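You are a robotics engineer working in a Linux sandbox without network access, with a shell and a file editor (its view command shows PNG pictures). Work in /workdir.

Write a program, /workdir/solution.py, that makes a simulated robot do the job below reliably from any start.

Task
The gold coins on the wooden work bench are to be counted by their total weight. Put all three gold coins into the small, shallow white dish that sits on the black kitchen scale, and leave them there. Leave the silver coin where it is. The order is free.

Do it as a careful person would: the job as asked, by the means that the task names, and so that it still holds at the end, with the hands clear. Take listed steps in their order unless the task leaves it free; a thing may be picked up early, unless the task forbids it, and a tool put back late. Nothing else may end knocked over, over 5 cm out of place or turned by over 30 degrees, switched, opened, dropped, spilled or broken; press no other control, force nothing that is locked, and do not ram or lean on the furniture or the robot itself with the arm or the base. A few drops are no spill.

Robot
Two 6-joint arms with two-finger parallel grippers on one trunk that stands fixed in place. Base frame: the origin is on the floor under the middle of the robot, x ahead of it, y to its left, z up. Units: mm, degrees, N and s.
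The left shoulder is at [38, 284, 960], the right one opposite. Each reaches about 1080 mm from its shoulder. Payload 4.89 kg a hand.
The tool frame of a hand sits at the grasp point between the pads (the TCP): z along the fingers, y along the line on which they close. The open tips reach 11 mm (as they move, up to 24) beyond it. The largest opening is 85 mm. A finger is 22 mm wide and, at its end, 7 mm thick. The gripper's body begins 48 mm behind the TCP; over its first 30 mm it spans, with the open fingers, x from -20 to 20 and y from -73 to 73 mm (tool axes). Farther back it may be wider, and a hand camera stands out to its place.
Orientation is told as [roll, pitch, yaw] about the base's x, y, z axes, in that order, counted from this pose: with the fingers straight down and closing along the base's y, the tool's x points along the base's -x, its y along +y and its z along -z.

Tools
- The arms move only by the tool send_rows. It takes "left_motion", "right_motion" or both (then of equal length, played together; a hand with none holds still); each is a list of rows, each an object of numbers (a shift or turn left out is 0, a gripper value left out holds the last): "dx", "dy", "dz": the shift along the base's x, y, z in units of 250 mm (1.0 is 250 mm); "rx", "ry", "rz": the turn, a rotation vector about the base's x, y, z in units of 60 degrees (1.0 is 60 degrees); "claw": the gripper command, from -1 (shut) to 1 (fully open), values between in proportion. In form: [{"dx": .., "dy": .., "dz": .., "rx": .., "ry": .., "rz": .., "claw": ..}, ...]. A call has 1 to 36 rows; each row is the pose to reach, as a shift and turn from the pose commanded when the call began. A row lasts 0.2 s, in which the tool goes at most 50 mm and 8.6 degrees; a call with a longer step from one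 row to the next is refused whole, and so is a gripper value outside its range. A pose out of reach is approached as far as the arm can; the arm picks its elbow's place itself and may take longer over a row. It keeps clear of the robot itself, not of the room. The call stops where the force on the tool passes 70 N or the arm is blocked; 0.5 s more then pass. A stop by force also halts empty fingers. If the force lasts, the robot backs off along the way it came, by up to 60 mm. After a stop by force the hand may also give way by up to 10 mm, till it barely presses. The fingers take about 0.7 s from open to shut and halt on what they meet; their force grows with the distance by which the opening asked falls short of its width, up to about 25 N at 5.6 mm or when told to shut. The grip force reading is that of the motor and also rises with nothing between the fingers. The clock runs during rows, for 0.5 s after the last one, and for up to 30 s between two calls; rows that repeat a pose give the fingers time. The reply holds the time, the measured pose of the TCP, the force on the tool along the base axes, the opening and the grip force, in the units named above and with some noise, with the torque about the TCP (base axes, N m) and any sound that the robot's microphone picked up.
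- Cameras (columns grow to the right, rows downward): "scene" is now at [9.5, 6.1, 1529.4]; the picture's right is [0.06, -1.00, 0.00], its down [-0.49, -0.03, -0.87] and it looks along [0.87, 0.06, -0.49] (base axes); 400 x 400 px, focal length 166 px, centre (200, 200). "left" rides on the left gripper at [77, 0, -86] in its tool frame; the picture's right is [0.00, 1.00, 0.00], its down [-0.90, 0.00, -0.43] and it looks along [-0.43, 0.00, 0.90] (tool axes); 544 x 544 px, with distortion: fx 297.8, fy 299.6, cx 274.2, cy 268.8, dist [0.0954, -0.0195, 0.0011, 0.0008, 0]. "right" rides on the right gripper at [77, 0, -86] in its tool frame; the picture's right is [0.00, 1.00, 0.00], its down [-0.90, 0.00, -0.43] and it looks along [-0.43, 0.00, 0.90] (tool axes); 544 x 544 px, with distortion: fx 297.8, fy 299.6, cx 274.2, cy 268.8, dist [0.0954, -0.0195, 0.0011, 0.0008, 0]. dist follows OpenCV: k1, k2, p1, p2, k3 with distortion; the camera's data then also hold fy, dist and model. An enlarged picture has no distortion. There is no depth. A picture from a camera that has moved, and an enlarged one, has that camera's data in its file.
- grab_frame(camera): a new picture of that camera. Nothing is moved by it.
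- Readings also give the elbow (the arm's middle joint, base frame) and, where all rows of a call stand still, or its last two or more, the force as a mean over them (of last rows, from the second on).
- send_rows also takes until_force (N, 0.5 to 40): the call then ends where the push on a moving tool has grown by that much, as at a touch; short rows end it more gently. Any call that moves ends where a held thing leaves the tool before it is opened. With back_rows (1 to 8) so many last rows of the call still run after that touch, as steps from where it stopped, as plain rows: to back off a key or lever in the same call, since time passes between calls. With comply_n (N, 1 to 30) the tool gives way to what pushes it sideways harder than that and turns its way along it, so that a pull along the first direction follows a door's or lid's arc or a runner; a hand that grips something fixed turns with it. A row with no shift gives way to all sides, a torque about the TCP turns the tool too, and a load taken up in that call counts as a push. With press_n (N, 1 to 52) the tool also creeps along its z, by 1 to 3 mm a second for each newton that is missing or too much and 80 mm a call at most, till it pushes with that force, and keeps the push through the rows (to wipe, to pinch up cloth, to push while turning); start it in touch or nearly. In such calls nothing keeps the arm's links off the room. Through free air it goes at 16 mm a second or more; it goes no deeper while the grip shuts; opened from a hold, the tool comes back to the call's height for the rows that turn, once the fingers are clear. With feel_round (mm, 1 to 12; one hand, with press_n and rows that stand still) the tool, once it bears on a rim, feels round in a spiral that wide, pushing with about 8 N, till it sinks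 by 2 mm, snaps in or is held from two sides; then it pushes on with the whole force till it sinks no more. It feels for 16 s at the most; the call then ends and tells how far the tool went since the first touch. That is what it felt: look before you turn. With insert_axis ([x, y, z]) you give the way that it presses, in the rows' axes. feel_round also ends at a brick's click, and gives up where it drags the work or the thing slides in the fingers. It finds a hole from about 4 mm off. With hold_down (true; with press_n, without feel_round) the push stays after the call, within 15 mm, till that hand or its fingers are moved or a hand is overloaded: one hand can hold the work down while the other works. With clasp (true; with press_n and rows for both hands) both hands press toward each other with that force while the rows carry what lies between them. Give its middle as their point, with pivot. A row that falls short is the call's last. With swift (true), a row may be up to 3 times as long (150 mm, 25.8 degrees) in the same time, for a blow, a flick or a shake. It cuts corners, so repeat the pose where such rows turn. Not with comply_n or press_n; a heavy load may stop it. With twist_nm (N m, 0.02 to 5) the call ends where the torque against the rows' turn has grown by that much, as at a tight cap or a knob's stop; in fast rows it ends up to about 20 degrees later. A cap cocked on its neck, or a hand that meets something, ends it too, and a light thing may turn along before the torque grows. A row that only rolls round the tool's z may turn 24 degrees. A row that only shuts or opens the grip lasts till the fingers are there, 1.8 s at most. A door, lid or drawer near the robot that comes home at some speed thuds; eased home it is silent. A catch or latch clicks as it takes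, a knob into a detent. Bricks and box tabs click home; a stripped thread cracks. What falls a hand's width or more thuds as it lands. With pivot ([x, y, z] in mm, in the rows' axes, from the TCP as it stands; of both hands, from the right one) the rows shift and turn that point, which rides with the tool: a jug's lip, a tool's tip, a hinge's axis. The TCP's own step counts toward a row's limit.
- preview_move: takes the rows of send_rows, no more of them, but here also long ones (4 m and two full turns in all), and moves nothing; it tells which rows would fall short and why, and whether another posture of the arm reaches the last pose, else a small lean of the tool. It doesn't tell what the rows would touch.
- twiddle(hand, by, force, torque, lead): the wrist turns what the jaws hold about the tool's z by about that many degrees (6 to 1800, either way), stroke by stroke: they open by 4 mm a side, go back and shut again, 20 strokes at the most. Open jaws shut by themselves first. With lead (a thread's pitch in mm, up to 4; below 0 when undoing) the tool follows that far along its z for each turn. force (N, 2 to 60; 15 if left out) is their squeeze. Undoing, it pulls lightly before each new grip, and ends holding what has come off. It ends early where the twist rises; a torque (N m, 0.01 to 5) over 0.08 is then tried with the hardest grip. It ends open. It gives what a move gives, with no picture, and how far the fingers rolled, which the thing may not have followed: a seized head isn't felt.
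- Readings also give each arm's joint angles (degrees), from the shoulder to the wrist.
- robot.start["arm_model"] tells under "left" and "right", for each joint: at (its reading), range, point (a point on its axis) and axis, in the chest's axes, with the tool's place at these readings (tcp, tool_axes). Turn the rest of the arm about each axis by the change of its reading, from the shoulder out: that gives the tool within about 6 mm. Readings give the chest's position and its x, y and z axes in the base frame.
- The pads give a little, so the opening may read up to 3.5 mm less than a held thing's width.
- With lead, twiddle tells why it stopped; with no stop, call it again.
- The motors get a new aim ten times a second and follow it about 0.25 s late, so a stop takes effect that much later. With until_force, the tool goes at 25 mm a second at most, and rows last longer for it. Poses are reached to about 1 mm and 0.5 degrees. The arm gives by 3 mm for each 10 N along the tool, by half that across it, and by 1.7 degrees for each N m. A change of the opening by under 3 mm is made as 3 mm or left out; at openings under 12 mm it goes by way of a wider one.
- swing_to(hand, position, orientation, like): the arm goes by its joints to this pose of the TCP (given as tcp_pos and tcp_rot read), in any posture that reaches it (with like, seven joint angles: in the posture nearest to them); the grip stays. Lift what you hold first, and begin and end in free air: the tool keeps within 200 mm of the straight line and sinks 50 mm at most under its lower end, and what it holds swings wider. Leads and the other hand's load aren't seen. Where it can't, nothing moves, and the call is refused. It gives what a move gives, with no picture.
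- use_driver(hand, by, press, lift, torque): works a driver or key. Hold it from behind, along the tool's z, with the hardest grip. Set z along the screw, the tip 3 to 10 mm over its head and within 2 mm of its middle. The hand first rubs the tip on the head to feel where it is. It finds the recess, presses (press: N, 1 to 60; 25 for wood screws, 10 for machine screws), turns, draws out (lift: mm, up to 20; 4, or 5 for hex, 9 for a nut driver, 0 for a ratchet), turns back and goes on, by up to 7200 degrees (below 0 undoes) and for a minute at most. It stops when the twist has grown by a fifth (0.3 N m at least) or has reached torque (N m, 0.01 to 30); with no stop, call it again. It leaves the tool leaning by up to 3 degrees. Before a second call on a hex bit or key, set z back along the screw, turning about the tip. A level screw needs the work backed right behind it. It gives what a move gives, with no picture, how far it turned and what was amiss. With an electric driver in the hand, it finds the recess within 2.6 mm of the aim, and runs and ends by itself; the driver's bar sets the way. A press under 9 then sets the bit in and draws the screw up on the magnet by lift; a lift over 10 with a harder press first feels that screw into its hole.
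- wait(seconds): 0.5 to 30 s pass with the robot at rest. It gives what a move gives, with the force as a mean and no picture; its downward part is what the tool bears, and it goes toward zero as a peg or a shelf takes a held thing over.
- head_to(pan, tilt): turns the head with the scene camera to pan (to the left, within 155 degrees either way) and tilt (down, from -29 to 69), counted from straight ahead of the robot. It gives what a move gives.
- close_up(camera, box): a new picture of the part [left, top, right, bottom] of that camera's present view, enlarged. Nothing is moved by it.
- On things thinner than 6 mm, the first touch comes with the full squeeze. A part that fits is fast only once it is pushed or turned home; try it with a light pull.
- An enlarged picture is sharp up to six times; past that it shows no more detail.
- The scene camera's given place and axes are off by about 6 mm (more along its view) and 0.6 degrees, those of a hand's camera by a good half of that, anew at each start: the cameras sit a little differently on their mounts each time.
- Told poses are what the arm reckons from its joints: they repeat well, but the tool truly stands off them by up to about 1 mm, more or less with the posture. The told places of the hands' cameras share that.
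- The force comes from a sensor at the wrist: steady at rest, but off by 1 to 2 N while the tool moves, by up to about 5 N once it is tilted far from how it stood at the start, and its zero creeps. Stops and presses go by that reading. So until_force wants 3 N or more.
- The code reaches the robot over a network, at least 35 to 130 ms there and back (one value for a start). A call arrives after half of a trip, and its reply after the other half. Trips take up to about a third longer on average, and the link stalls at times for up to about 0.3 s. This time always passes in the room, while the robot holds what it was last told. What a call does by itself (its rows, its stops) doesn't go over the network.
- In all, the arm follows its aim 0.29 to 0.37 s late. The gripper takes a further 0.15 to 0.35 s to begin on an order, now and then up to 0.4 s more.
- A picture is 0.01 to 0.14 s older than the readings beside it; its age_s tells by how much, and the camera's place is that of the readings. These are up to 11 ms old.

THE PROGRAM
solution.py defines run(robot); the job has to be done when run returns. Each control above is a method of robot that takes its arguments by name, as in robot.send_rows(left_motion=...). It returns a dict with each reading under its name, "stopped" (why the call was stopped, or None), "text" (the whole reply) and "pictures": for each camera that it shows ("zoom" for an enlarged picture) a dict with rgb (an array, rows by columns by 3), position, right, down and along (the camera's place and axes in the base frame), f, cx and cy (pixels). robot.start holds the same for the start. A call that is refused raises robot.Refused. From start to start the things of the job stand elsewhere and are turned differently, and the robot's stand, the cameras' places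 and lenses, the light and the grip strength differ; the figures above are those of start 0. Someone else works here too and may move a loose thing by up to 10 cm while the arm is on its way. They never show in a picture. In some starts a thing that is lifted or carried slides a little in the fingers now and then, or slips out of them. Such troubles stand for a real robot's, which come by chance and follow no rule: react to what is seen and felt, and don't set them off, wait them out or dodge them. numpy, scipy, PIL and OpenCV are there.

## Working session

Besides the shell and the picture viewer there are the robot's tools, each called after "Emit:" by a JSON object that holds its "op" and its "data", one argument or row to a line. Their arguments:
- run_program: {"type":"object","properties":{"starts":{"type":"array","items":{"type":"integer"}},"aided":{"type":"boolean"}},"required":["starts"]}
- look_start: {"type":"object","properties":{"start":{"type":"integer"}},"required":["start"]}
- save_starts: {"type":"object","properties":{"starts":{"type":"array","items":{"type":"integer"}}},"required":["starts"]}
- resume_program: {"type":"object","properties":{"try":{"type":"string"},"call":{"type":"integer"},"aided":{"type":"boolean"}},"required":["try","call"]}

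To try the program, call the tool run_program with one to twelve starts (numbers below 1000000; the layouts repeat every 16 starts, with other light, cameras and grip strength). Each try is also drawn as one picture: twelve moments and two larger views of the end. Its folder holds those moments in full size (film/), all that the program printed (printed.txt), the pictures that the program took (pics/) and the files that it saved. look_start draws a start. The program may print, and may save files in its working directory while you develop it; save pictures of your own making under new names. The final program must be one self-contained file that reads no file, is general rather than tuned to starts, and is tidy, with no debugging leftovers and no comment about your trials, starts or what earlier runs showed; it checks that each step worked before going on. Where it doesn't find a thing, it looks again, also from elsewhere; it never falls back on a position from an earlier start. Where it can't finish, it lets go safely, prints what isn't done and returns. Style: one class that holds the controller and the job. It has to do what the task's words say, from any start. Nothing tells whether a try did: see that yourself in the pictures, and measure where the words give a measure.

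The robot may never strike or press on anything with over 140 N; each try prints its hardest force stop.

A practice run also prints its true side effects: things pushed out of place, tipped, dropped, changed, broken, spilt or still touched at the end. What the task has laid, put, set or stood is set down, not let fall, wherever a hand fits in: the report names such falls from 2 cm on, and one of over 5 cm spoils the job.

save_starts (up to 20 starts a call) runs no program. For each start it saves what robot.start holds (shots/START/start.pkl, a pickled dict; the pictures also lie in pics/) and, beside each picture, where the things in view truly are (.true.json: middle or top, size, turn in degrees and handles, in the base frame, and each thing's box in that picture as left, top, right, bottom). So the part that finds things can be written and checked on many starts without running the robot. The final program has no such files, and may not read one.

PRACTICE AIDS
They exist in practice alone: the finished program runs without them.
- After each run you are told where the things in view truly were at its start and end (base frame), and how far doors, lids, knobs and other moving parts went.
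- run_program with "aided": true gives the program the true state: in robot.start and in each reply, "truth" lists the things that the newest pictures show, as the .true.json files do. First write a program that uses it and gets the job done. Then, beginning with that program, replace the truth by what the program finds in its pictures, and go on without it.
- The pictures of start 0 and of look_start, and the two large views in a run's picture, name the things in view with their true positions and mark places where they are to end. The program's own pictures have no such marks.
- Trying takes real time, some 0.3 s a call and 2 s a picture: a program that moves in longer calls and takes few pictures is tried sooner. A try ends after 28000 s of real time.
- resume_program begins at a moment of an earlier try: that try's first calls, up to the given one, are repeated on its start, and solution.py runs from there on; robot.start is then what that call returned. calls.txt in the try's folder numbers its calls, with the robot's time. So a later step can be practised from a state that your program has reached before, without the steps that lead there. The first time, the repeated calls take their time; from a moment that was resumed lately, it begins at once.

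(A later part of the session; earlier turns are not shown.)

View /tmp/a.png

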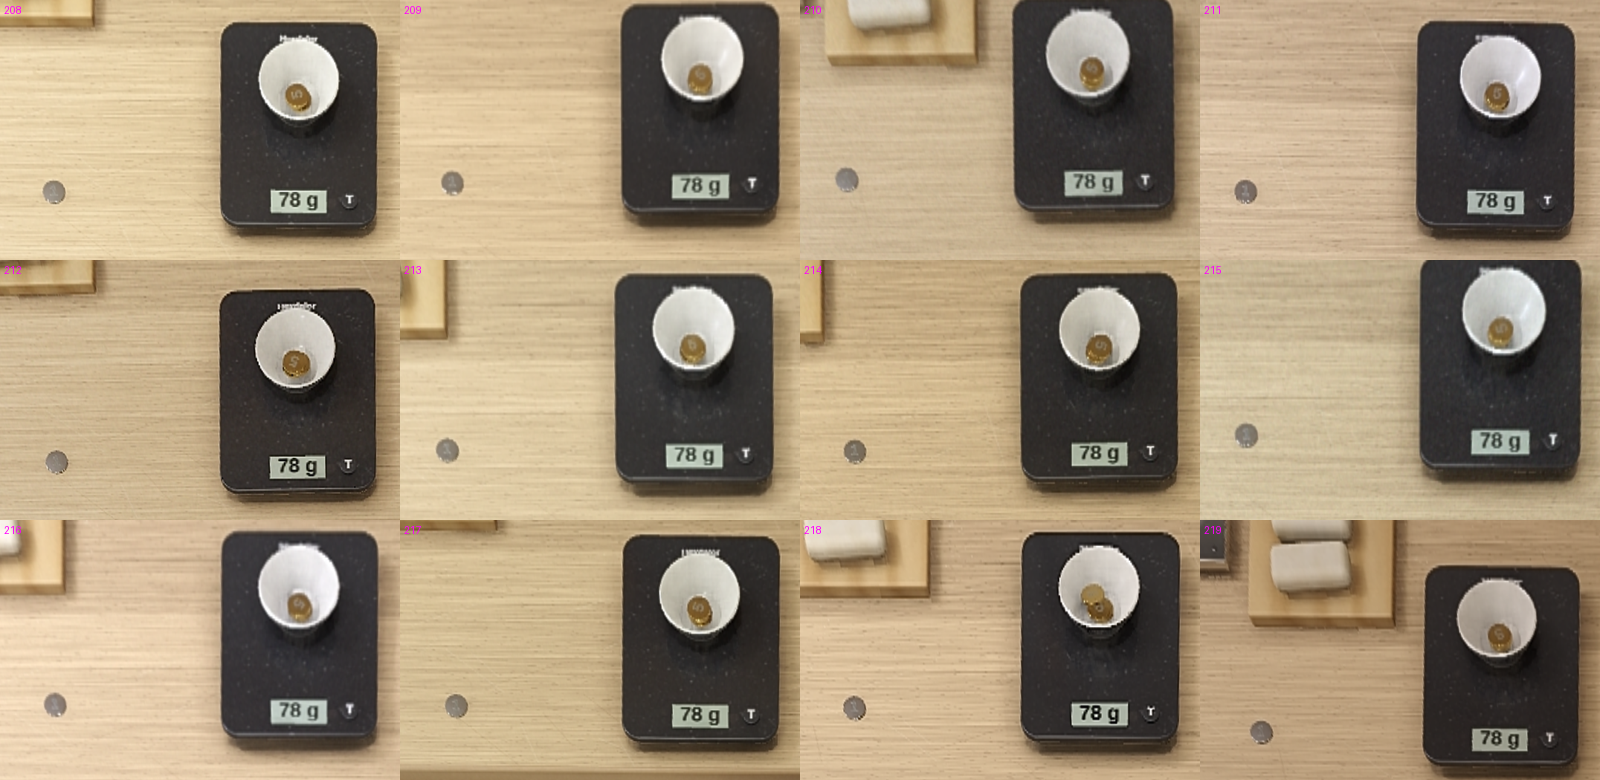

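```bash
cd /workdir && wc -l dev/core.py && sed -n 1,440p dev/core.py
```

```text
898 dev/core.py
"""Put the three gold coins into the dish on the kitchen scale.

The head camera maps the bench before every coin. A hand camera, calibrated on its own finger
pads, then measures the coin, which is pinched by its edge with the hand leaning low over the
bench, carried low and set down in the dish. A coin that leans on something or has no room around
it is first freed. The job is done when no gold is left outside the dish and the scale's display
has answered to three coins.

Lengths are in mm and angles in degrees. A hand's pose is [x, y, z, heading, lean]: the place of
the fingers' lower corner, the way they point seen from above, and their angle from the vertical.
"""
import itertools

import cv2
import numpy as np
from scipy import ndimage, optimize, signal
from scipy.spatial.transform import Rotation

# The things of the job.
GOLD_COINS = 3
COIN_RADIUS, COIN_HEIGHT = 12.4, 2.0
DISH_RADIUS, DISH_HEIGHT, DISH_FLOOR = 42.0, 24.0, 4.0
SCALE_HALF, SCALE_CORNER, SCALE_HEIGHT = np.array([110.0, 85.0]), 14.0, 18.0
BUTTON_PLACE, BUTTON_RADIUS, BUTTON_HEIGHT = np.array([-86.0, -55.0]), 9.0, 3.0
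DISPLAY_PLACE, DISPLAY_HALF = np.array([-84.0, 0.0]), np.array([12.0, 30.0])
USUAL_BENCH_HEIGHT, CLUTTER_HEIGHT = 800.0, 150.0

# The hands.
HANDS = ("left", "right")
INWARD = {"left": -1.0, "right": 1.0}
TOOL_DOWN = np.diag([-1.0, 1.0, -1.0])
TIP = np.array([-11.0, 0.0, 23.4])
PAD_TOP, PAD_FRONT, PAD_BACK, PAD_RUBBER, PAD_THICK, PAD_INSET = 10.2, 21.3, -13.4, 2.0, 7.2, 0.55
OPEN_GAP, RELEASE_GAP, PINCH_GAP = 34.0, 29.5, 19.0
PINCH_LEANS, STROKE_LEANS, PLACE_LEAN = (60.0, 57.0, 54.0), (15.0, 30.0, 45.0, 54.0), 50.0
TOUCH_FORCE, GUARD_FORCE, STROKE_FORCE = 3.0, 6.0, 20.0
LEAST_ROOM, FARTHEST, MOST_STRETCH = 3.0, 1080.0, 0.985
MAX_ROUNDS, MAX_TRIES = 20, 5

# The map of the bench, and the mix of log colours that gives brightness, yellowness and redness.
MAP_CELL = 2.0
MAP = np.stack(np.meshgrid(np.arange(450, 1170, MAP_CELL), np.arange(-660, 660, MAP_CELL), indexing="ij"), -1)
TONES = np.array([[1 / 3, 0.5, 1.0], [1 / 3, 0.5, -1.0], [1 / 3, -1.0, 0.0]], np.float32)
UP = np.array([0.0, 0.0, 1.0])

# How much of a circle has to show in a picture.
WHOLE_RING, CLEAR_RING, PART_HIDDEN_RING = 0.7, 0.52, 0.28


class CoinJob:
    def __init__(self, robot):
        self.robot = robot
        self.state = robot.start
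        self.arms = {hand: self.arm_sizes(hand) for hand in HANDS}
        self.mounts = {hand: self.camera_mount(hand) for hand in HANDS}
        self.offsets = {camera: np.zeros(3) for camera in ("scene", *HANDS)}
        self.calibrated = set()
        self.shapes = {gap: self.hand_shape(gap) for gap in (0.0, OPEN_GAP)}
        self.head = None
        self.bench = USUAL_BENCH_HEIGHT
        self.free = self.clutter_distance = None
        self.scale = self.scale_axes = self.dish = None
        self.gold, self.silver = [], []
        self.readings, self.tried = [], []
        self.weighed = self.set_down = self.slipped_in = 0

    # ------------------------------------------------------------------ the job

    def run(self):
        setbacks = 0
        for _ in range(MAX_ROUNDS):
            try:
                self.clear_hands()
                self.survey()
                coins = self.worth_trying(self.gold)
                if not coins:
                    break
                self.fetch(min(coins, key=lambda coin: (self.tries_at(coin), np.linalg.norm(coin[:2] - self.dish))))
                setbacks = 0
            except (RuntimeError, self.robot.Refused) as trouble:
                self.say(f"Setback: {trouble}")
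                setbacks += 1
                if setbacks % 3 == 0:
                    self.head, self.calibrated = None, set()
        try:
            self.clear_hands()
        except (RuntimeError, self.robot.Refused) as trouble:
            self.say(f"Not done: the hands are not parked: {trouble}")
        counted = min(self.weighed, self.set_down + self.slipped_in)
        if self.gold or counted < GOLD_COINS:
            self.say(f"Not done: {len(self.gold)} gold coins were last seen outside the dish, "
                     f"and {counted} were counted into it.")
        else:
            self.say("Done: all three gold coins are in the dish.")

    def say(self, text):
        print(f"[{self.state['time_s']:.0f} s] {text}")

    def tries_at(self, coin):
        return sum(np.linalg.norm(coin[:2] - place[:2]) < 8 for place in self.tried)

    def worth_trying(self, coins):
        return [coin for coin in coins if self.tries_at(coin) < MAX_TRIES]

    def survey(self):
        """Map the bench, find the gold coins that lie outside the dish and read the scale."""
        if self.head is None:
            self.register()
        views = self.overview()
        if not self.find_scale(views):
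            self.head = None
            raise RuntimeError("the scale with its dish is not in view")
        self.map_bench(views)
        self.weighed = self.count_on_scale(views)
        if not self.worth_trying(self.gold) and min(self.weighed, self.set_down) < GOLD_COINS:
            self.gold += self.search_with_hands()

    def overview(self):
        return [self.picture("scene", np.array([800.0, y, self.bench]), 275) for y in (370, 0, -370)]

    def register(self):
        """Find the dish, measure it with a hand camera and correct the head camera and the bench's height by it."""
        for pan, tilt in ((0, 42), (15, 48), (-15, 36)):
            self.state = self.robot.head_to(pan=pan, tilt=tilt)
            self.head = self.robot.grab_frame(camera="scene")["pictures"]["scene"]
            self.offsets["scene"] = np.zeros(3)
            views = self.overview()
            size = self.find_scale(views)
            if not size:
                continue
            camera = views[0]["place"]
            ray = self.rim - camera
            self.map_bench(views)
            coin = min(self.gold, key=lambda coin: np.linalg.norm(coin[:2] - self.dish), default=self.dish)
            rim = self.measure_dish(sorted(HANDS, key=lambda hand: INWARD[hand] * coin[1]), camera + ray / size)
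            if rim is not None:
                self.bench = rim[2] - DISH_HEIGHT - SCALE_HEIGHT
                sight = ray * np.linalg.norm(rim - camera) / np.linalg.norm(ray)
                self.offsets["scene"] = views[0]["axes"] @ (rim - camera - sight)
                return
        self.head = None
        raise RuntimeError("the scale with its dish was not found")

    def raise_bench(self, rise):
        """Take over what a touch tells of the bench's height; the head camera's map goes with it."""
        self.bench += rise
        self.offsets["scene"] += self.camera_axes(self.head) @ (rise * UP)

    def measure_dish(self, hands, rim):
        """The middle of the dish's rim as a hand camera sees it, or None."""
        for hand in hands:
            pose = self.place_pose(hand, rim, self.side(hand))
            if pose is None:
                continue
            self.travel(hand, self.look_pose(pose, 75), OPEN_GAP)
            self.calibrate(hand)
            view = self.picture(hand, rim, 110)
            ring = self.find_ring([view], rim, DISH_RADIUS, 60, PART_HIDDEN_RING)
            self.park(hand)
            if ring:
                return view["place"] + (ring[0] - view["place"]) / ring[1]
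        return None

    def search_with_hands(self):
        """Look for gold coins from above, where the head camera may have missed them."""
        for hand in HANDS:
            over_dish = self.place_pose(hand, self.rim, self.side(hand))
            poses = [np.array([700.0, -INWARD[hand] * 240, self.bench + 310, 180.0, -8.0])]
            if over_dish is not None:
                poses.insert(0, self.look_pose(over_dish, 110))
            for pose in poses:
                self.travel(hand, pose, 85.0)
                tcp, axes = self.tool(hand)
                view = self.picture(hand, tcp + 200 * axes[:, 2], 1000)
                coins = [coin for coin in self.worth_trying(self.gold_outside([view]))
                         if self.beside_scale(coin[:2]) < 20
                         or self.find_ring([view], coin + COIN_HEIGHT * UP, COIN_RADIUS, 10, CLEAR_RING)]
                if coins:
                    return coins
            self.park(hand)
        return []

    def fetch(self, coin):
        """Bring a coin to the dish, or first free it. Each further try at one place takes the next means that fits."""
        tries = self.tries_at(coin)
        self.tried.append(coin)
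        hand, pose, _ = self.plan_pinch(coin)
        coin, flat = self.inspect(hand, pose, coin)
        hand, pose, room = self.plan_pinch(coin, near=(hand, pose))
        means = [self.carry, self.carry] if flat and room >= LEAST_ROOM else []
        if np.linalg.norm(coin[:2] - self.dish) < DISH_RADIUS + (5 if flat else 18):
            means.append(self.nudge_dish)
        if not flat and -10 < self.beside_scale(coin[:2]) < 18:
            means.append(self.topple)
        means.append(self.slide)
        means[tries % len(means)](coin, (hand, pose))

    def inspect(self, hand, pose, coin):
        """Look at a coin from close by: where it is, and whether it lies flat."""
        for other in HANDS:
            if other != hand:
                self.park(other)
        self.travel(hand, self.look_pose(pose, 70), OPEN_GAP)
        self.calibrate(hand)
        view = self.picture(hand, coin, 130)
        if np.linalg.norm(coin[:2] - self.dish) < 100:
            rim = self.find_ring([view], self.rim, DISH_RADIUS, 15, PART_HIDDEN_RING)
            if rim and abs(rim[1] - 1) < 0.04:
                self.dish = rim[0][:2]
        measured = self.measure_coin(hand, coin, 20)
        if measured is None:
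            spots = [spot for spot in self.gold_outside([view]) if np.linalg.norm((spot - coin)[:2]) < 30]
            if not spots:
                raise RuntimeError("the coin is not where it was seen")
            coin = spots[0]
            measured = self.measure_coin(hand, coin, 20)
        return (coin, False) if measured is None else (measured, True)

    def measure_coin(self, hand, coin, search):
        """The point that a flat coin near the given one rests on, or None."""
        top = coin + COIN_HEIGHT * UP
        ring = self.find_ring([self.picture(hand, top, search + 22)], top, COIN_RADIUS, search, CLEAR_RING)
        if ring is None or abs(ring[1] - 1) > 0.06:
            return None
        found = ring[0] - COIN_HEIGHT * UP
        beside = self.beside_scale(found[:2])
        supported = beside < 1 if self.on_scale(found) else beside > 2
        same = all(np.linalg.norm(found - coin) < np.linalg.norm(found - other) for other in self.other_coins(coin))
        return found if supported and same else None

    def carry(self, coin, planned):
        hand, pose = planned
        self.pinch(hand, pose, coin)
        self.deliver(hand)

    def pinch(self, hand, pose, coin):
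        """Stand the open fingers down on either side of a coin, close them and lift it.

        The pads meet the coin's edge only along a few millimetres, so they are placed to a fraction of one.
        They close just enough for a firm hold, since a hard squeeze could shoot the coin away.
        """
        self.approach(hand, pose, OPEN_GAP)
        ahead = self.direction(pose[3])
        for _ in range(5):
            self.touch_down(hand, pose, 6)
            standing = self.pose(hand)
            self.raise_bench(standing[2] - pose[2])
            coin = self.measure_coin(hand, np.append(coin[:2], standing[2]), 10)
            if coin is None:
                raise RuntimeError("the coin is not between the fingers")
            pose = np.array([*(coin + self.overshoot(pose[4]) * ahead), *pose[3:]])
            error = (pose - standing)[:3]
            if abs(error @ ahead) < 0.65 and abs(error @ np.cross(UP, ahead)) < 1.5:
                break
            self.move(hand, [standing + [0, 0, 3, 0, 0], pose + [0, 0, 3, 0, 0]], step=4)
        else:
            raise RuntimeError("the fingers could not be placed at the coin")
        rim = self.find_ring([self.picture("scene", self.rim, 170)], self.rim, DISH_RADIUS, 110, WHOLE_RING)
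        if rim and abs(rim[1] - 1) < 0.08 and np.linalg.norm(rim[0] - self.rim) > 10:
            raise RuntimeError("the dish has been moved")
        self.grip(hand, PINCH_GAP)
        self.move(hand, self.pose(hand) + [0, 0, 14, 0, 0], step=5, check=False)
        self.check_hold(hand)

    def check_hold(self, hand):
        if not self.holds_coin(hand):
            self.slipped_in += np.linalg.norm(self.pose(hand)[:2] - self.dish) < DISH_RADIUS
            self.grip(hand, RELEASE_GAP)
            raise RuntimeError("the coin slipped out of the fingers")

    def deliver(self, hand):
        """Carry the held coin to the dish and set it down in it."""
        floor = self.scale_top + DISH_FLOOR
        start = self.pose(hand)
        pose = self.place_pose(hand, np.append(self.dish, floor), start[3])
        if pose is None:
            raise RuntimeError("the dish is out of this hand's reach")
        rim = None
        if self.move(hand, self.low_way(hand, start, pose), step=30, check=False):
            rim = self.find_ring([self.picture(hand, self.rim, 80)], self.rim, DISH_RADIUS, 25, PART_HIDDEN_RING)
        self.check_hold(hand)
        if rim is None:
            self.move(hand, self.low_way(hand, self.pose(hand), start), step=30)
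            raise RuntimeError("the dish is not where it was seen")
        pose[:2] = self.dish = rim[0][:2]
        if self.move(hand, [[*pose[:2], *self.pose(hand)[2:]], pose + [0, 0, 18, 0, 0]], step=10, check=False):
            pile = COIN_HEIGHT * min(self.weighed, GOLD_COINS - len(self.gold))
            self.move(hand, pose + [0, 0, pile + 3.5, 0, 0], step=2.5, check=False, until_force=TOUCH_FORCE)
        self.check_hold(hand)
        self.grip(hand, RELEASE_GAP)
        self.move(hand, self.pose(hand) + [0, 0, 60, 0, 0], step=15)
        self.set_down += 1
        self.say("Set a gold coin down in the dish.")

    def nudge_dish(self, coin, near):
        """Push the dish a finger's width away from a coin that leans on it or lies under its rim."""
        outward = np.append(coin[:2] - self.dish, 0) / np.linalg.norm(coin[:2] - self.dish)
        beside = np.append(self.dish, self.scale_top) + (DISH_RADIUS + 20) * outward
        hand, pose, room = self.plan_pinch(beside, near)
        if room < LEAST_ROOM:
            raise RuntimeError("there is no room to reach the coin")
        pose[2] += 8
        self.approach(hand, pose, OPEN_GAP)
        self.move(hand, [pose, pose - [*(min(room, 14) + 18) * outward, 0, 0], pose], step=4, until_force=GUARD_FORCE)
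        self.say("Nudged the dish away from a coin.")

    def topple(self, coin, near):
        """Tip over a coin that leans on the scale's side, with the shut fingertips skimming the scale's top."""
        outward = max((self.direction(angle)[:2] for angle in range(0, 360, 5)),
                      key=lambda way: self.beside_scale(coin[:2] + 10 * way))
        starts = [np.append(coin[:2] - (self.beside_scale(coin[:2]) + inside) * outward, self.scale_top)
                  for inside in (18, 14)]
        self.stroke(*self.plan_stroke(coin, starts, 36 * outward, near), 36 * outward, 1.2)
        self.say("Tipped over a coin that leant on the scale.")

    def slide(self, coin, near):
        """Draw a coin into the open with the shut fingertips on top of it."""
        way = self.way_out(coin)
        starts = [coin + np.append(off * way / np.linalg.norm(way), COIN_HEIGHT) for off in (0, 4, 8)]
        self.stroke(*self.plan_stroke(coin, starts, way, near), way, -1.2)
        self.say("Slid a coin into the open.")

    def stroke(self, hand, pose, way, height):
        """Feel for a surface with the shut fingertips and draw them along it at a height; below zero they press."""
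        self.approach(hand, pose + [0, 0, 10, 0, 0], 0.0)
        self.touch_down(hand, pose, 4)
        start = self.pose(hand) + [0, 0, height, 0, 0]
        end = [*(start[:2] + way), min(start[2], pose[2] + 1 + height), *pose[3:]]
        self.move(hand, [start, end], step=3, check=False, until_force=STROKE_FORCE)
        self.move(hand, self.pose(hand) + [0, 0, 15, 0, 0], step=5)

    def clear_hands(self):
        """Set down whatever is held, and park both hands out of the head camera's way."""
        for hand in HANDS:
            if self.holds_coin(hand):
                pose = self.pose(hand)
                self.touch_down(hand, np.array([*pose[:2], self.bench, *pose[3:]]), 4)
                self.grip(hand, RELEASE_GAP)
            self.park(hand)

    # ------------------------------------------------------------------ seeing

    def camera_mount(self, hand):
        """Place and axes of a hand's camera in its tool frame."""
        lens = self.robot.start["pictures"][hand]
        tcp, axes = self.tool(hand)
        return (lens["position"] - tcp) @ axes, self.camera_axes(lens) @ axes

    @staticmethod
    def camera_axes(lens):
        return np.array([lens["right"], lens["down"], lens["along"]])

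    def picture(self, camera, point, reach):
        """An enlarged picture of what lies within reach of a point."""
        if camera == "scene":
            place, axes = self.head["position"], self.camera_axes(self.head)
        else:
            tcp, tool = self.tool(camera)
            place, axes = tcp + tool @ self.mounts[camera][0], self.mounts[camera][1] @ tool.T
        lens = self.robot.start["pictures"][camera]
        size = len(lens["rgb"])
        ray = axes @ (point - place) - self.offsets[camera]
        half = int(np.clip(lens["f"] * reach / ray[2], size / 12, size / 2 - 2))
        column, row = np.clip(lens["f"] * ray[:2] / ray[2] + [lens["cx"], lens["cy"]], half, size - half)
        box = [int(column) - half, int(row) - half, int(column) + half, int(row) + half]
        reply = self.robot.close_up(camera=camera, box=box)
        self.state = {**self.state, **reply}
        return self.view(camera, reply["pictures"]["zoom"])

    def view(self, camera, picture):
        axes = self.camera_axes(picture)
        return {"colour": np.log(picture["rgb"].astype(np.float32) + 20), "axes": axes,
                "place": picture["position"] + self.offsets[camera] @ axes,
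                "f": picture["f"], "middle": np.array([picture["cx"], picture["cy"]])}

    @staticmethod
    def project(view, points):
        rays = (points - view["place"]) @ view["axes"].T
        return (view["f"] * rays[..., :2] / np.maximum(rays[..., 2:], 1.0) + view["middle"]).astype(np.float32)

    def sample(self, views, points):
        """Log colours at a grid of points, each from the view that has it most central, and which are seen."""
        colours = np.zeros((*points.shape[:2], 3), np.float32)
        best = np.full(points.shape[:2], -np.inf)
        for view in views:
            pixels = self.project(view, points)
            margin = np.minimum(pixels, len(view["colour"]) - 1 - pixels).min(-1)
            found = cv2.remap(view["colour"], pixels, None, cv2.INTER_LINEAR, borderMode=cv2.BORDER_REPLICATE)
            colours[margin > best] = found[margin > best]
            best = np.maximum(best, margin)
        return colours, best > 0

    @staticmethod
    def level(places, height):
        return np.concatenate([places, np.full((*places.shape[:-1], 1), height)], -1)

    def raised(self, view, places, height):
        """Where things at this height truly are that a view shows at these places of the bench."""
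        camera = view["place"]
        return camera[:2] + (places - camera[:2]) * (camera[2] - height) / (camera[2] - self.bench)

    def find_ring(self, views, guess, radius, search, least_votes):
        """Fit a level circle near a guess: its middle at the guess's height and its size factor, or None."""
        cell = radius / 16
        steps = np.arange(-int(search / cell) - 21, int(search / cell) + 22) * cell
        offsets = np.stack(np.meshgrid(steps, steps, indexing="ij"), -1)
        patch = cv2.GaussianBlur(self.sample(views, guess + self.level(offsets, 0.0))[0], (0, 0), 1.0)
        edges = ((np.gradient(patch, axis=0) + 1j * np.gradient(patch, axis=1)) ** 2).sum(-1)
        edges /= abs(edges) + 0.02 ** 2
        spokes = np.arange(-21, 22)[:, None] + 1j * np.arange(-21, 22)
        sizes, votes = (0.9, 1.0, 1.1), []
        for size in sizes:
            ring = np.exp(-(abs(spokes) - 16 * size) ** 2 / 1.5 - 2j * np.angle(spokes))
            votes.append(signal.fftconvolve(edges, ring / abs(ring).sum(), mode="same").real)
        votes = np.array(votes) * (np.linalg.norm(offsets, axis=-1) <= search)
        size, *place = np.unravel_index(votes.argmax(), votes.shape)
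        circle = np.append(guess[:2] + offsets[tuple(place)], radius * sizes[size])

        angles = np.linspace(0, 2 * np.pi, 72, endpoint=False)
        outward = np.column_stack([np.cos(angles), np.sin(angles)])
        for band in (0.14, 0.07):
            radii = circle[2] + radius * np.linspace(-band, band, 29)
            colours, seen = self.sample(views, self.level(circle[:2] + outward[:, None] * radii[:, None], guess[2]))
            slopes = ndimage.gaussian_filter1d(colours, 0.28 / band, axis=1, order=1, mode="nearest")
            slopes = np.linalg.norm(slopes, axis=-1) * 14 / band
            rim = circle[:2] + outward * radii[slopes.argmax(1), None]
            sharp = (slopes.max(1) > 0.8) & seen.all(1)
            fit = optimize.least_squares(lambda c: (np.linalg.norm(rim - c[:2], axis=1) - c[2]) * sharp,
                                         circle, loss="cauchy", f_scale=0.02 * radius)
            circle = fit.x
        support = np.mean(sharp & (abs(fit.fun) < 0.035 * radius))
        self.last_ring = (votes.max(), support, circle[2] / radius)  # DEV
        if votes.max() < least_votes or support < 0.5 or abs(circle[2] / radius - 1) > 0.18:
            return None
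        return np.append(circle[:2], guess[2]), circle[2] / radius

    def tones(self, views):
        """Brightness, yellowness and redness of the map's cells against the bare bench, and which cells are bare."""
        colours, seen = self.sample(views, self.level(MAP, self.bench))
        tones = colours @ TONES
```

```bash
cd /workdir && sed -n 440,900p dev/core.py
```

```text
        tones = colours @ TONES
        slopes = np.array(np.gradient(cv2.GaussianBlur(tones[..., :2], (0, 0), 1.5), axis=(0, 1))) / [0.05, 0.016]
        smooth = ndimage.binary_opening(seen & (np.sum(slopes ** 2, axis=(0, 3)) < 1), iterations=2)
        regions, count = ndimage.label(smooth)
        if not count:
            raise RuntimeError("the bench is not in view")
        bare = regions == 1 + ndimage.sum_labels(np.exp(tones[..., 0]), regions, np.arange(count) + 1).argmax()
        return (cv2.GaussianBlur(tones, (0, 0), 1.0) - np.median(tones[bare], 0)) * seen[..., None], bare

    def find_scale(self, views):
        """Find the black scale and the rim of the dish on it; returns the rim's size factor, or None."""
        tones, _ = self.tones(views)
        black = ndimage.binary_opening((tones[..., 0] < -0.65) & (tones[..., 1] < 0), iterations=2)
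        outlines = cv2.findContours(black.astype(np.uint8), cv2.RETR_EXTERNAL, cv2.CHAIN_APPROX_SIMPLE)[0]
        for outline in sorted(outlines, key=cv2.contourArea, reverse=True):
            corners = MAP[0, 0] + cv2.boxPoints(cv2.minAreaRect(outline))[:, ::-1] * MAP_CELL
            corners = self.raised(views[0], corners, self.scale_top)
            across, along = sorted((corners[1] - corners[0], corners[2] - corners[1]), key=np.linalg.norm)
            sides = np.linalg.norm([along, across], axis=1)
            if np.any(abs(sides / (2 * SCALE_HALF) - 1) > 0.25):
                continue
            along *= np.sign(along[0]) / sides[0]
            middle = corners.mean(0) + along * (sides[0] / 2 - SCALE_HALF[0])
            rim = self.find_ring(views, np.append(middle, self.rim_height), DISH_RADIUS, 100, CLEAR_RING)
            if rim:
                self.scale, self.scale_axes = middle, np.array([along, [-along[1], along[0]]])
                self.dish = rim[0][:2]
                return rim[1]
        return None

    def count_on_scale(self, views):
        """How many coins the scale bears: each of them brings a reading that its display has not shown before."""
        def brightness(middle, half):
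            places = middle + np.stack(np.meshgrid(*(np.arange(-h, h, 0.5) for h in half), indexing="ij"), -1)
            points = self.level(self.scale + places @ self.scale_axes, self.scale_top)
            return places, np.exp(self.sample(views, points)[0]).mean(-1)

        places, front = brightness(DISPLAY_PLACE, DISPLAY_HALF + 9)
        lit = ndimage.binary_fill_holes(front >= (front.min() + front.max()) / 2)
        digits = cv2.GaussianBlur(brightness(places[lit].mean(0), 0.85 * DISPLAY_HALF)[1], (0, 0), 1.0)
        for count, reading in enumerate(self.readings):
            if cv2.matchTemplate(reading, digits[5:-5, 5:-5], cv2.TM_CCOEFF_NORMED).max() > 0.98:
                return count
        self.readings.append(digits)
        return len(self.readings) - 1

    def map_bench(self, views):
        """Tell the open bench from the clutter on it, and find the coins."""
        tones, bare = self.tones(views)
        front = ndimage.median_filter(MAP[bare.argmax(0), 0, 0], 201, mode="reflect")
        scale = ((self.beside_scale(MAP) < 20) | (self.from_dish(views[0], self.dish) < DISH_RADIUS + 8)
                 | (self.beside_scale(self.raised(views[0], MAP, self.scale_top)) < 12))
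        things = ndimage.binary_opening((MAP[..., 0] > front + 45) & ~bare & ~scale, iterations=2)
        labels = ndimage.label(things)[0]
        clutter = things & (np.bincount(labels.ravel())[labels] * MAP_CELL ** 2 > 6 * np.pi * COIN_RADIUS ** 2)
        self.clutter_distance = ndimage.distance_transform_edt(~clutter) * MAP_CELL
        self.free = (MAP[..., 0] > front - 12) & (MAP[..., 0] < FARTHEST) & (self.clutter_distance > 8)
        self.gold = self.gold_outside(views)
        self.silver = self.spots((tones[..., 1] < -0.07) & things)

    def from_dish(self, view, dish):
        """How far from the dish's middle the line of sight to each cell of the map passes the rim's height."""
        return np.linalg.norm(self.raised(view, MAP, self.rim_height) - dish, axis=-1)

    def spots(self, mask, weight=1.0):
        """Middles of a mask's coin-sized spots on the open bench; a higher weight lets smaller ones count."""
        steps = np.arange(-12, 13) * MAP_CELL
        distance = np.hypot(steps[:, None], steps)
        inside, around = (cv2.filter2D(mask.astype(np.float32), -1, ring / ring.sum()) for ring in
                          (np.clip(COIN_RADIUS + 2 - distance, 0, 4), 1.0 * (abs(distance - 20) < 3)))
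        peaks = (weight * inside > 0.35) & (around < 0.3) & (inside >= ndimage.maximum_filter(inside, 5)) & self.free
        found = []
        for place in MAP[peaks][np.argsort(-inside[peaks])]:
            if all(np.linalg.norm(place - other) > 1.5 * COIN_RADIUS for other in found):
                found.append(place)
        return found

    def gold_outside(self, views):
        """The gold coins that the views show outside the dish, as the points that they rest on.

        Right beside the dish a sliver of gold is enough, since a coin there may be half hidden or stand on edge.
        """
        tones, bare = self.tones(views)
        goldness = tones[..., 1] - tones[..., 2]
        rim = self.find_ring(views, self.rim, DISH_RADIUS, 15, CLEAR_RING)
        beyond_rim = self.from_dish(views[0], rim[0][:2] if rim else self.dish) - DISH_RADIUS
        by_dish = (beyond_rim < 35) & (self.beside_scale(self.raised(views[0], MAP, self.scale_top)) < -10)
        gold = (goldness > np.where(by_dish, 0.04, 0.11)) & ~bare & (beyond_rim > 0)
        coins = []
        for spot in self.spots(gold, np.where(by_dish, 5, 1)):
            on_scale = self.beside_scale(self.raised(views[0], spot, self.scale_top + COIN_HEIGHT)) < 0
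            height = self.scale_top if on_scale else self.bench
            coins.append(np.append(self.raised(views[0], spot, height + COIN_HEIGHT), height))
        return coins

    def calibrate(self, hand):
        """Find how far a hand's camera sits off its given place, from where it sees the finger pads."""
        if hand in self.calibrated:
            return
        tcp, tool = self.tool(hand)
        view = self.picture(hand, tcp + tool @ [PAD_TOP, 0, 8], 40)
        place, axes = self.mounts[hand]
        inner, rubber, outer = self.state[hand + "_finger_gap"] / 2 + np.array([0.0, PAD_RUBBER, PAD_THICK])
        edges = np.array([[(PAD_TOP, inner + 0.5, PAD_FRONT), (PAD_TOP, outer - 0.5, PAD_FRONT)],
                          [(PAD_TOP, rubber + 0.3, PAD_BACK), (PAD_TOP, outer - 1, PAD_BACK)],
                          [(PAD_TOP, rubber, PAD_FRONT - 1), (PAD_TOP, rubber, PAD_BACK + 1)],
                          [(PAD_TOP, outer, PAD_FRONT - 1), (PAD_TOP, outer, PAD_BACK + 1)],
                          [(PAD_TOP - 2, inner, PAD_FRONT), (2 - PAD_TOP, inner, PAD_FRONT)]])
        edges = np.concatenate([edges, edges * [1, -1, 1]])
        slopes = {blur: [blur * ndimage.gaussian_filter(view["colour"], (blur, blur, 0), order=order)
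                         for order in ((0, 1, 0), (1, 0, 0))] for blur in (3.0, 1.2)}

        def misfit(offset, blur):
            ends = self.project({**view, "place": place + offset @ axes, "axes": axes}, edges)
            runs = ends[:, 1] - ends[:, 0]
            pixels = (ends[:, :1] + np.linspace(0, 1, 12)[:, None] * runs[:, None]).astype(np.float32)
            runs /= np.linalg.norm(runs, axis=1, keepdims=True)
            right, down = (cv2.remap(slope, pixels, None, cv2.INTER_LINEAR).mean(1) for slope in slopes[blur])
            contrast = np.linalg.norm(right * runs[:, 1:] - down * runs[:, :1], axis=1)
            return 1 - np.mean(contrast / (contrast + 0.08))

        def refined(depth):
            trials = (np.array([x, y, depth]) for x, y in itertools.product(np.arange(-12, 12.1, 0.8), repeat=2))
            offset = min(trials, key=lambda trial: misfit(trial, 3.0))
            for blur in slopes:
                simplex = offset + np.vstack([np.zeros(3), np.diag([0.3, 0.3, 2.0])])
                result = optimize.minimize(misfit, offset, args=(blur,), method="Nelder-Mead",
                                           options={"initial_simplex": simplex, "xatol": 0.02})
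                offset = result.x
            return result

        fit = min(map(refined, range(-16, 17, 4)), key=lambda result: result.fun)
        self.offsets[hand] = fit.x
        self.last_fit = fit.fun  # DEV
        if fit.fun < 0.4:
            self.calibrated.add(hand)

    # ------------------------------------------------------------------ planning

    @property
    def scale_top(self):
        return self.bench + SCALE_HEIGHT

    @property
    def rim_height(self):
        return self.scale_top + DISH_HEIGHT

    @property
    def rim(self):
        return np.append(self.dish, self.rim_height)

    @property
    def button(self):
        return self.scale + BUTTON_PLACE @ self.scale_axes

    def beside_scale(self, places):
        """How far places lie outside the scale's outline; negative inside it."""
        excess = abs((places - self.scale) @ self.scale_axes.T) - SCALE_HALF + SCALE_CORNER
        return np.linalg.norm(np.maximum(excess, 0), axis=-1) + np.minimum(excess.max(-1), 0) - SCALE_CORNER

    def on_scale(self, coin):
        return coin[2] > self.bench + SCALE_HEIGHT / 2

    def other_coins(self, place):
        """All mapped coins but the gold one at this place, as the points that they rest on."""
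        gold = sorted(self.gold, key=lambda coin: np.linalg.norm((coin - place)[:2]))[1:]
        return gold + [np.append(coin, self.bench) for coin in self.silver]

    def clearance(self, balls, support, coins=()):
        """Least distance of balls (x, y, z, radius) from all that stands above a support's height."""
        places = balls[:, :2]
        cells = ((places - MAP[0, 0]) / MAP_CELL).T
        away = lambda middle: np.linalg.norm(places - middle[:2], axis=1)
        things = [(ndimage.map_coordinates(self.clutter_distance, cells, order=1, mode="nearest"),
                   self.bench + CLUTTER_HEIGHT),
                  (self.beside_scale(places), self.scale_top),
                  (away(self.dish) - DISH_RADIUS, self.rim_height),
                  (away(self.button) - BUTTON_RADIUS - 3, self.scale_top + BUTTON_HEIGHT + 2)]
        things += [(away(coin) - COIN_RADIUS - 2, coin[2] + COIN_HEIGHT + 2) for coin in coins]
        return min(np.min(np.where(balls[:, 2] > top, np.hypot(np.maximum(beside, 0), balls[:, 2] - top),
                                   np.maximum(beside, balls[:, 2] - top)) - balls[:, 3])
                   for beside, top in things if top > support + 1)

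    @staticmethod
    def hand_shape(gap):
        """Balls (x, y, z, radius) in the tool frame that outline the hand at this opening."""
        inner = gap / 2
        finger = [(x, inner + y, TIP[2], 0) for x in np.linspace(-11, 11, 8) for y in (0, PAD_THICK / 2, PAD_THICK)]
        finger += [(x, inner + y, z, 0) for x in (-11, 11) for y in (0, PAD_THICK) for z in np.arange(-14, 23, 3)]
        finger += [(0, inner + 7, 2, 9), (0, inner + 8, -10, 11), (0, inner + 11, -26, 19),
                   (0, 0.6 * inner + 32, -55, 26)]
        body = [(0, 0, -85, 40), (0, 0, -130, 40), (0, 0, -180, 42), (0, 0, -260, 47), (77, 0, -95, 38)]
        return np.vstack([finger, np.array(finger) * [1, -1, 1, 1], body])

    @staticmethod
    def direction(heading):
        return np.array([np.cos(np.radians(heading)), np.sin(np.radians(heading)), 0.0])

    @staticmethod
    def axes(heading, lean):
        return Rotation.from_euler("yz", [-lean, heading], degrees=True).as_matrix() @ np.diag([1.0, -1.0, -1.0])

    def arm_sizes(self, hand):
        model = self.state["arm_model"][hand]
        points, axes = np.array(model["point"]), np.array(model["axis"])
        return {"base": points[0] + self.state["chest position"],
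                "length": np.linalg.norm(np.cross(points[[3, 4]] - points[[1, 3]], axes[1]), axis=1).sum(),
                "offset": abs((points[5] - points[0]) @ axes[1]), "wrist": abs((points[6] - points[5]) @ axes[5]),
                "tool": (model["tcp"] - points[5]) @ np.array(model["tool_axes"])[:, 2]}

    def posture(self, hand, pose, gap=OPEN_GAP):
        """How the arm stands at a pose; the last four of its balls outline the wrist."""
        arm, axes, shape = self.arms[hand], self.axes(*pose[3:]), self.shapes[gap]
        tcp = pose[:3] - axes @ TIP
        centre = tcp - arm["tool"] * axes[:, 2]
        out = (centre - arm["base"])[:2]
        plane = np.arctan2(out[1], out[0]) - INWARD[hand] * np.arcsin(min(1.0, arm["offset"] / np.hypot(*out)))
        across = np.array([-np.sin(plane), np.cos(plane), 0.0])
        link = np.cross(axes[:, 2], across)
        link /= np.linalg.norm(link)
        knee, inward = centre - arm["wrist"] * link, INWARD[hand] * across
        forearm_end = knee - arm["offset"] * inward
        wrist = [(*(knee - 22 * link), 47), (*(knee + 55 * link), 42), (*(knee - 65 * inward), 42),
                 (*(forearm_end - 12 * inward), 48)]
        balls = np.vstack([np.column_stack([tcp + shape[:, :3] @ axes.T, shape[:, 3]]), wrist])
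        return {"plane": np.degrees(plane), "balls": balls,
                "stretch": np.linalg.norm(forearm_end - arm["base"]) / arm["length"],
                "roll": np.degrees(np.arccos(np.clip(-link @ axes[:, 0], -1, 1))),
                "outboard": np.max(-INWARD[hand] * balls[:, 1] + balls[:, 3]) - abs(arm["base"][1]),
                "crossing": np.max(INWARD[hand] * balls[:, 1] + balls[:, 3])}

    def reaches(self, hand, pose):
        posture = self.posture(hand, pose)
        return 0.3 < posture["stretch"] < MOST_STRETCH and posture["roll"] < 168 and posture["outboard"] < 210

    def unwound(self, hand, pose):
        """The pose with its heading counted as the wrist's last joint has to turn to it."""
        plane = self.posture(hand, pose)["plane"]
        return np.array([*pose[:3], plane + (pose[3] - plane) % 360, pose[4]])

    def poses_at(self, hand, point, lean, overshoot=0.0):
        """The poses of this lean in which a hand reaches a point, with the fingers so far past it."""
        for heading in np.arange(-120.0, 121.0, 5.0):
            pose = self.unwound(hand, np.array([*(point + overshoot * self.direction(heading)), heading, lean]))
            if self.reaches(hand, pose) and self.reaches(hand, pose + [0, 0, 110, 0, 0]):
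                yield pose

    @staticmethod
    def side(hand):
        """The heading that suits a hand when nothing else decides it."""
        return 180 + 135 * INWARD[hand]

    def look_pose(self, pose, height):
        return pose + [*(height * UP - 40 * self.direction(pose[3])), 0, 0]

    def strain(self, hand, pose, posture, near):
        """How awkward a pose is for the arm, and how far it is from the one planned so far."""
        strain = (max(0, abs((pose[3] + 180) % 360 - 180) - 45) / 8 + max(0, posture["stretch"] - 0.93) * 60
                  + max(0, posture["outboard"] - 140) / 12 + max(0, posture["crossing"] - 150) / 20
                  + abs(pose[3] - self.side(hand)) / 150)
        if near:
            strain += min(6, abs(pose[3] - near[1][3]) / 10) if hand == near[0] else 8
        return strain

    def place_pose(self, hand, point, heading):
        """The best pose over a point of the dish that the wrist can turn to from this heading, or None."""
        def cost(pose):
            posture = self.posture(hand, pose)
            return (abs(pose[3] - heading) / 40 + max(0, posture["stretch"] - 0.93) * 40
                    + max(0, posture["roll"] - 150) / 10
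                    + max(0, 25 - self.clearance(posture["balls"][-9:], self.bench)) / 5)
        options = [pose for pose in self.poses_at(hand, point, PLACE_LEAN) if (pose[3] > 180) == (heading > 180)]
        return min(options, key=cost, default=None)

    @staticmethod
    def overshoot(lean):
        """How far past a coin's middle the fingers' lower corner stands when their pads are centred on its edge."""
        slope = np.tan(np.radians(lean))
        return PAD_INSET + COIN_HEIGHT / 2 * (slope - 1 / slope)

    def plan_pinch(self, coin, near=None):
        """The best hand and pose to pinch a coin, and the room that they have."""
        best = (-np.inf, None, None, None)
        others = self.other_coins(coin)
        for hand in HANDS:
            delivers = [self.place_pose(hand, np.append(self.dish, self.scale_top), heading) is not None
                        for heading in (45, 315)]
            for lean in PINCH_LEANS:
                for pose in self.poses_at(hand, coin, lean, self.overshoot(lean)):
                    posture = self.posture(hand, pose)
                    wrist = np.min(posture["balls"][-4:, 2] - posture["balls"][-4:, 3]) - self.bench
                    if wrist < 12 or not delivers[int(pose[3] > 180)]:
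                        continue
                    room = self.clearance(posture["balls"], coin[2], others)
                    score = (min(room, 14) + 30 * (room >= LEAST_ROOM) + min(wrist, 25) / 5 + lean / 1.5
                             - self.strain(hand, pose, posture, near))
                    if score > best[0]:
                        best = (score, hand, pose, room)
        if best[1] is None:
            raise RuntimeError("the coin is out of reach")
        return best[1:]

    def way_out(self, coin):
        """The shift that takes a coin to where there is room around it, without meeting anything."""
        others = self.other_coins(coin)

        def room(place):
            free = self.clearance(np.array([[*place, coin[2], COIN_RADIUS]]), coin[2], others)
            return min(free, 8 - self.beside_scale(place)) if self.on_scale(coin) else free

        def worth(way):
            rooms = [room(coin[:2] + part * way) for part in (0, 0.25, 0.5, 0.75, 1)]
            squeeze = max(0, min(rooms[0], 3) - min(rooms))
            in_front = np.clip(((coin[:2] + way - [40, 0] - MAP[0, 0]) / MAP_CELL).astype(int), 0, None)
            return min(rooms[-1], 28) - 3 * squeeze - np.linalg.norm(way) / 10 + 30 * self.free[tuple(in_front)]

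        ways = (length * self.direction(angle)[:2] for angle in range(0, 360, 15) for length in (12, 22, 32, 42))
        return max(ways, key=worth)

    def plan_stroke(self, coin, starts, way, near):
        """The best hand and pose to draw the shut fingertips along a way, from the first start that has room."""
        best = (-np.inf, None, None)
        others = self.other_coins(coin)
        along = np.append(way, 0) / np.linalg.norm(way)
        for (rank, start), hand, lean in itertools.product(enumerate(starts), HANDS, STROKE_LEANS):
            for pose in self.poses_at(hand, start, lean):
                posture, axes = self.posture(hand, pose, 0.0), self.axes(*pose[3:])
                room = min(self.clearance(posture["balls"] + [*(part * way), 0, 0], start[2], others)
                           for part in (0, 0.5, 1))
                wedging = max(along @ axes[:, 0], -along @ axes[:, 2])
                score = 3 * min(room, 6) - 2 * rank - 8 * wedging - self.strain(hand, pose, posture, near)
                if room > 0 and score > best[0] and self.reaches(hand, pose + [*way, 50, 0, 0]):
                    best = (score, hand, pose)
        if best[1] is None:
            raise RuntimeError("there is no room to reach the coin")
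        return best[1:]

    def low_way(self, hand, start, end):
        """Poses from one to another, low, and clear of where a coin that fell would be hard to take again."""
        others = self.other_coins(start[:3])

        def route(via):
            corners = np.array([start[:2], via, end[:2]])
            lengths = np.append(0, np.cumsum(np.linalg.norm(np.diff(corners, axis=0), axis=1)))
            parts = np.linspace(0, lengths[-1], 60)
            return np.column_stack([np.interp(parts, lengths, values) for values in corners.T]), lengths[-1]

        def cost(option):
            places, length = option
            risk = 3.0 * (abs(self.beside_scale(places)) < 20)
            risk += np.maximum(0, 55 - np.linalg.norm(places - self.button, axis=1))
            for coin in others:
                risk += np.maximum(0, 45 - np.linalg.norm(places - coin[:2], axis=1)) / 3
            return length * (1 + risk.mean())

        def room(pose):
            held = [*(pose[:3] + 8 * UP), COIN_RADIUS]
            return self.clearance(np.vstack([self.posture(hand, pose)["balls"], held]), self.bench)

        vias = [self.dish + radius * self.direction(angle)[:2]
                for radius in (70, 120, 170) for angle in range(90, 271, 15)]
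        places, length = min(map(route, [(start[:2] + end[:2]) / 2, *vias]), key=cost)
        count = int(max(length / 18, abs(end[3] - start[3]) / 4, 3)) + 2
        way = np.linspace(start, end, count)
        way[:, :2] = places[np.linspace(0, len(places) - 1, count).round().astype(int)]
        way[:, 2] = min(start[2], self.scale_top + 14)
        for pose in way:
            while room(pose) < 8 and pose[2] < self.rim_height + 30:
                pose[2] += 2
        way[:, 2] = ndimage.maximum_filter1d(way[:, 2], 3)
        return way

    # ------------------------------------------------------------------ moving

    def tool(self, hand):
        turn = Rotation.from_euler("xyz", self.state[hand + "_tcp_rot"], degrees=True)
        return np.array(self.state[hand + "_tcp_pos"], float), turn.as_matrix() @ TOOL_DOWN

    def pose(self, hand):
        tcp, axes = self.tool(hand)
        heading, lean = np.degrees([np.arctan2(axes[1, 0], axes[0, 0]), np.arcsin(axes[2, 0])])
        return self.unwound(hand, np.array([*(tcp + axes @ TIP), heading, lean]))

    def move(self, hand, targets, step=40.0, gap=None, check=True, **options):
        """Go through poses in rows of at most one step; returns whether the arm got there without a stop."""
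        path = [self.pose(hand)]
        for target in np.atleast_2d(np.array(targets, float)):
            change = target - path[-1]
            turn = np.hypot(*change[3:])
            count = max(1, int(np.ceil(max((np.linalg.norm(change[:3]) + 0.45 * turn) / step, turn / 7.5))))
            path += list(np.linspace(path[-1], target, count + 1)[1:])
        for first in range(1, len(path), 22):
            tcp, axes = self.tool(hand)
            rows = []
            for pose in path[first:first + 22]:
                aim = self.axes(*pose[3:])
                shift = (pose[:3] - aim @ TIP - tcp) / 250
                turn = Rotation.from_matrix(aim @ axes.T).as_rotvec(degrees=True) / 60
                rows.append(dict(zip(("dx", "dy", "dz", "rx", "ry", "rz"), map(float, [*shift, *turn]))))
            if gap is not None:
                rows[0]["claw"] = gap / 42.5 - 1
            self.state = self.robot.send_rows(**{hand + "_motion": rows}, **options)
            tcp, axes = self.tool(hand)
            short = np.linalg.norm(tcp + axes @ TIP - pose[:3]) > 10
            if self.state["stopped"] or short:
                if check:
                    raise RuntimeError(self.state["stopped"] or "the arm fell short of its goal")
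                return False
        return True

    def grip(self, hand, gap):
        self.state = self.robot.send_rows(**{hand + "_motion": [{"claw": gap / 42.5 - 1}] * 6})

    def holds_coin(self, hand):
        return abs(self.state[hand + "_finger_gap"] - 2 * COIN_RADIUS) < 2.4

    def touch_down(self, hand, pose, depth):
        """Sink slowly to at most so far below a pose, till the hand touches."""
        self.move(hand, pose - [0, 0, depth, 0, 0], step=1.0, check=False, until_force=TOUCH_FORCE)

    def home(self, hand, heading):
        return np.array([450.0, -INWARD[hand] * 400, self.bench + 280, np.clip(heading, 50, 310), 0.0])

    def park(self, hand):
        now = self.pose(hand)
        home = self.home(hand, now[3])
        if np.linalg.norm((home - now)[:3]) > 25:
            self.travel(hand, home)

    def travel(self, hand, target, gap=None):
        """Go to a pose by way of free air; a wide turn of the wrist is made upright at the home pose."""
        now = self.pose(hand)
        height = self.bench + 125
        way = [np.array([*now[:2], max(now[2], height), *now[3:]])]
        while way[0][2] > now[2] + 50 and self.posture(hand, way[0])["stretch"] > MOST_STRETCH:
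            way[0][2] -= 5
        if abs(target[3] - now[3]) > 80:
            way += [self.home(hand, now[3]), self.home(hand, target[3])]
        way += [np.array([*target[:2], max(target[2], height), *target[3:]]), target]
        self.move(hand, way, gap=gap)

    def approach(self, hand, pose, gap):
        """Come down from above to just over a pose, feeling for anything in the way."""
        above = np.array([*pose[:2], self.rim_height + 15, *pose[3:]])
        now = self.pose(hand)
        if np.linalg.norm((above - now)[:2]) < 60 and np.hypot(*(above - now)[3:]) < 25:
            self.move(hand, [[*pose[:2], now[2], *pose[3:]], above], step=20, gap=gap)
        else:
            for other in HANDS:
                if other != hand:
                    self.park(other)
            self.travel(hand, above + [0, 0, 20, 0, 0], gap)
            if gap:
                self.calibrate(hand)
        self.move(hand, pose + [0, 0, 6, 0, 0], step=5, until_force=GUARD_FORCE)


def run(robot):
    CoinJob(robot).run()
```

```bash
cd /workdir && grep -v '# DEV' dev/core.py > solution.py && python -c "
import ast,re
src=open('solution.py').read()
t=ast.parse(src)
names=[n.id for node in t.body if isinstance(node,ast.Assign) for n in ast.walk(node.targets[0]) if isinstance(n,ast.Name)]
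for n in names:
    c=len(re.findall(r'\b'+n+r'\b',src))
    if c<2: print('unused const',n)
cls=[n for n in t.body if isinstance(n,ast.ClassDef)][0]
for f in cls.body:
    if isinstance(f,ast.FunctionDef) and f.name!='__init__':
        c=len(re.findall(r'\.'+f.name+r'\b',src))
        if c<1: print('unused method',f.name)
print(max(len(l) for l in src.splitlines()), len(src.splitlines()))
"; python -m pyflakes solution.py 2>&1 | head; grep -n -i -E 'open\(|pickle|truth|start [0-9]|trial|DEV|debug|imwrite|save' solution.py; ls /workdir
```

```text
119 896
python3.13: No module named pyflakes
561:            trials = (np.array([x, y, depth]) for x, y in itertools.product(np.arange(-12, 12.1, 0.8), repeat=2))
562:            offset = min(trials, key=lambda trial: misfit(trial, 3.0))
dev
pics
runs
shots
solution.py
start0
```

```bash
cd /workdir && cat dev/ends.py; sed -i 's/trials = (np.array/guesses = (np.array/; s/offset = min(trials, key=lambda trial: misfit(trial, 3.0))/offset = min(guesses, key=lambda guess: misfit(guess, 3.0))/' dev/core.py && grep -v '# DEV' dev/core.py > solution.py && awk 'length>120' solution.py && sed -n 558,564p solution.py && python -c "import solution" && cp solution.py dev/final_a.py
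```

```text
from data import *
from PIL import ImageDraw
tiles=[]
for r in sorted(glob.glob('/workdir/runs/'+sys.argv[1])):
    n=int(r.split('start')[1]); S=surveys(r); G,D=truth(n); j=job(n)
    xs=D[0]+np.arange(110,-170,-.8); ys=D[1]+np.arange(320,-110,-.8)
    P=np.stack(np.meshgrid(xs,ys,indexing='ij'),-1)
    a=np.exp(j.sample([j.view('scene',p) for p in S[-1]],j.level(P,818.))[0])-20
    I=Image.fromarray(np.uint8(np.clip(a,0,255))).resize((400,260),Image.LANCZOS); ImageDraw.Draw(I).text((4,4),str(n),fill=(255,0,255)); tiles.append(np.array(I))
tiles+=[tiles[0]*0]*(-len(tiles)%4)
Image.fromarray(np.vstack([np.hstack(tiles[i:i+4]) for i in range(0,len(tiles),4)])).save('/tmp/a.png')
            return 1 - np.mean(contrast / (contrast + 0.08))

        def refined(depth):
            guesses = (np.array([x, y, depth]) for x, y in itertools.product(np.arange(-12, 12.1, 0.8), repeat=2))
            offset = min(guesses, key=lambda guess: misfit(guess, 3.0))
            for blur in slopes:
                simplex = offset + np.vstack([np.zeros(3), np.diag([0.3, 0.3, 2.0])])
```

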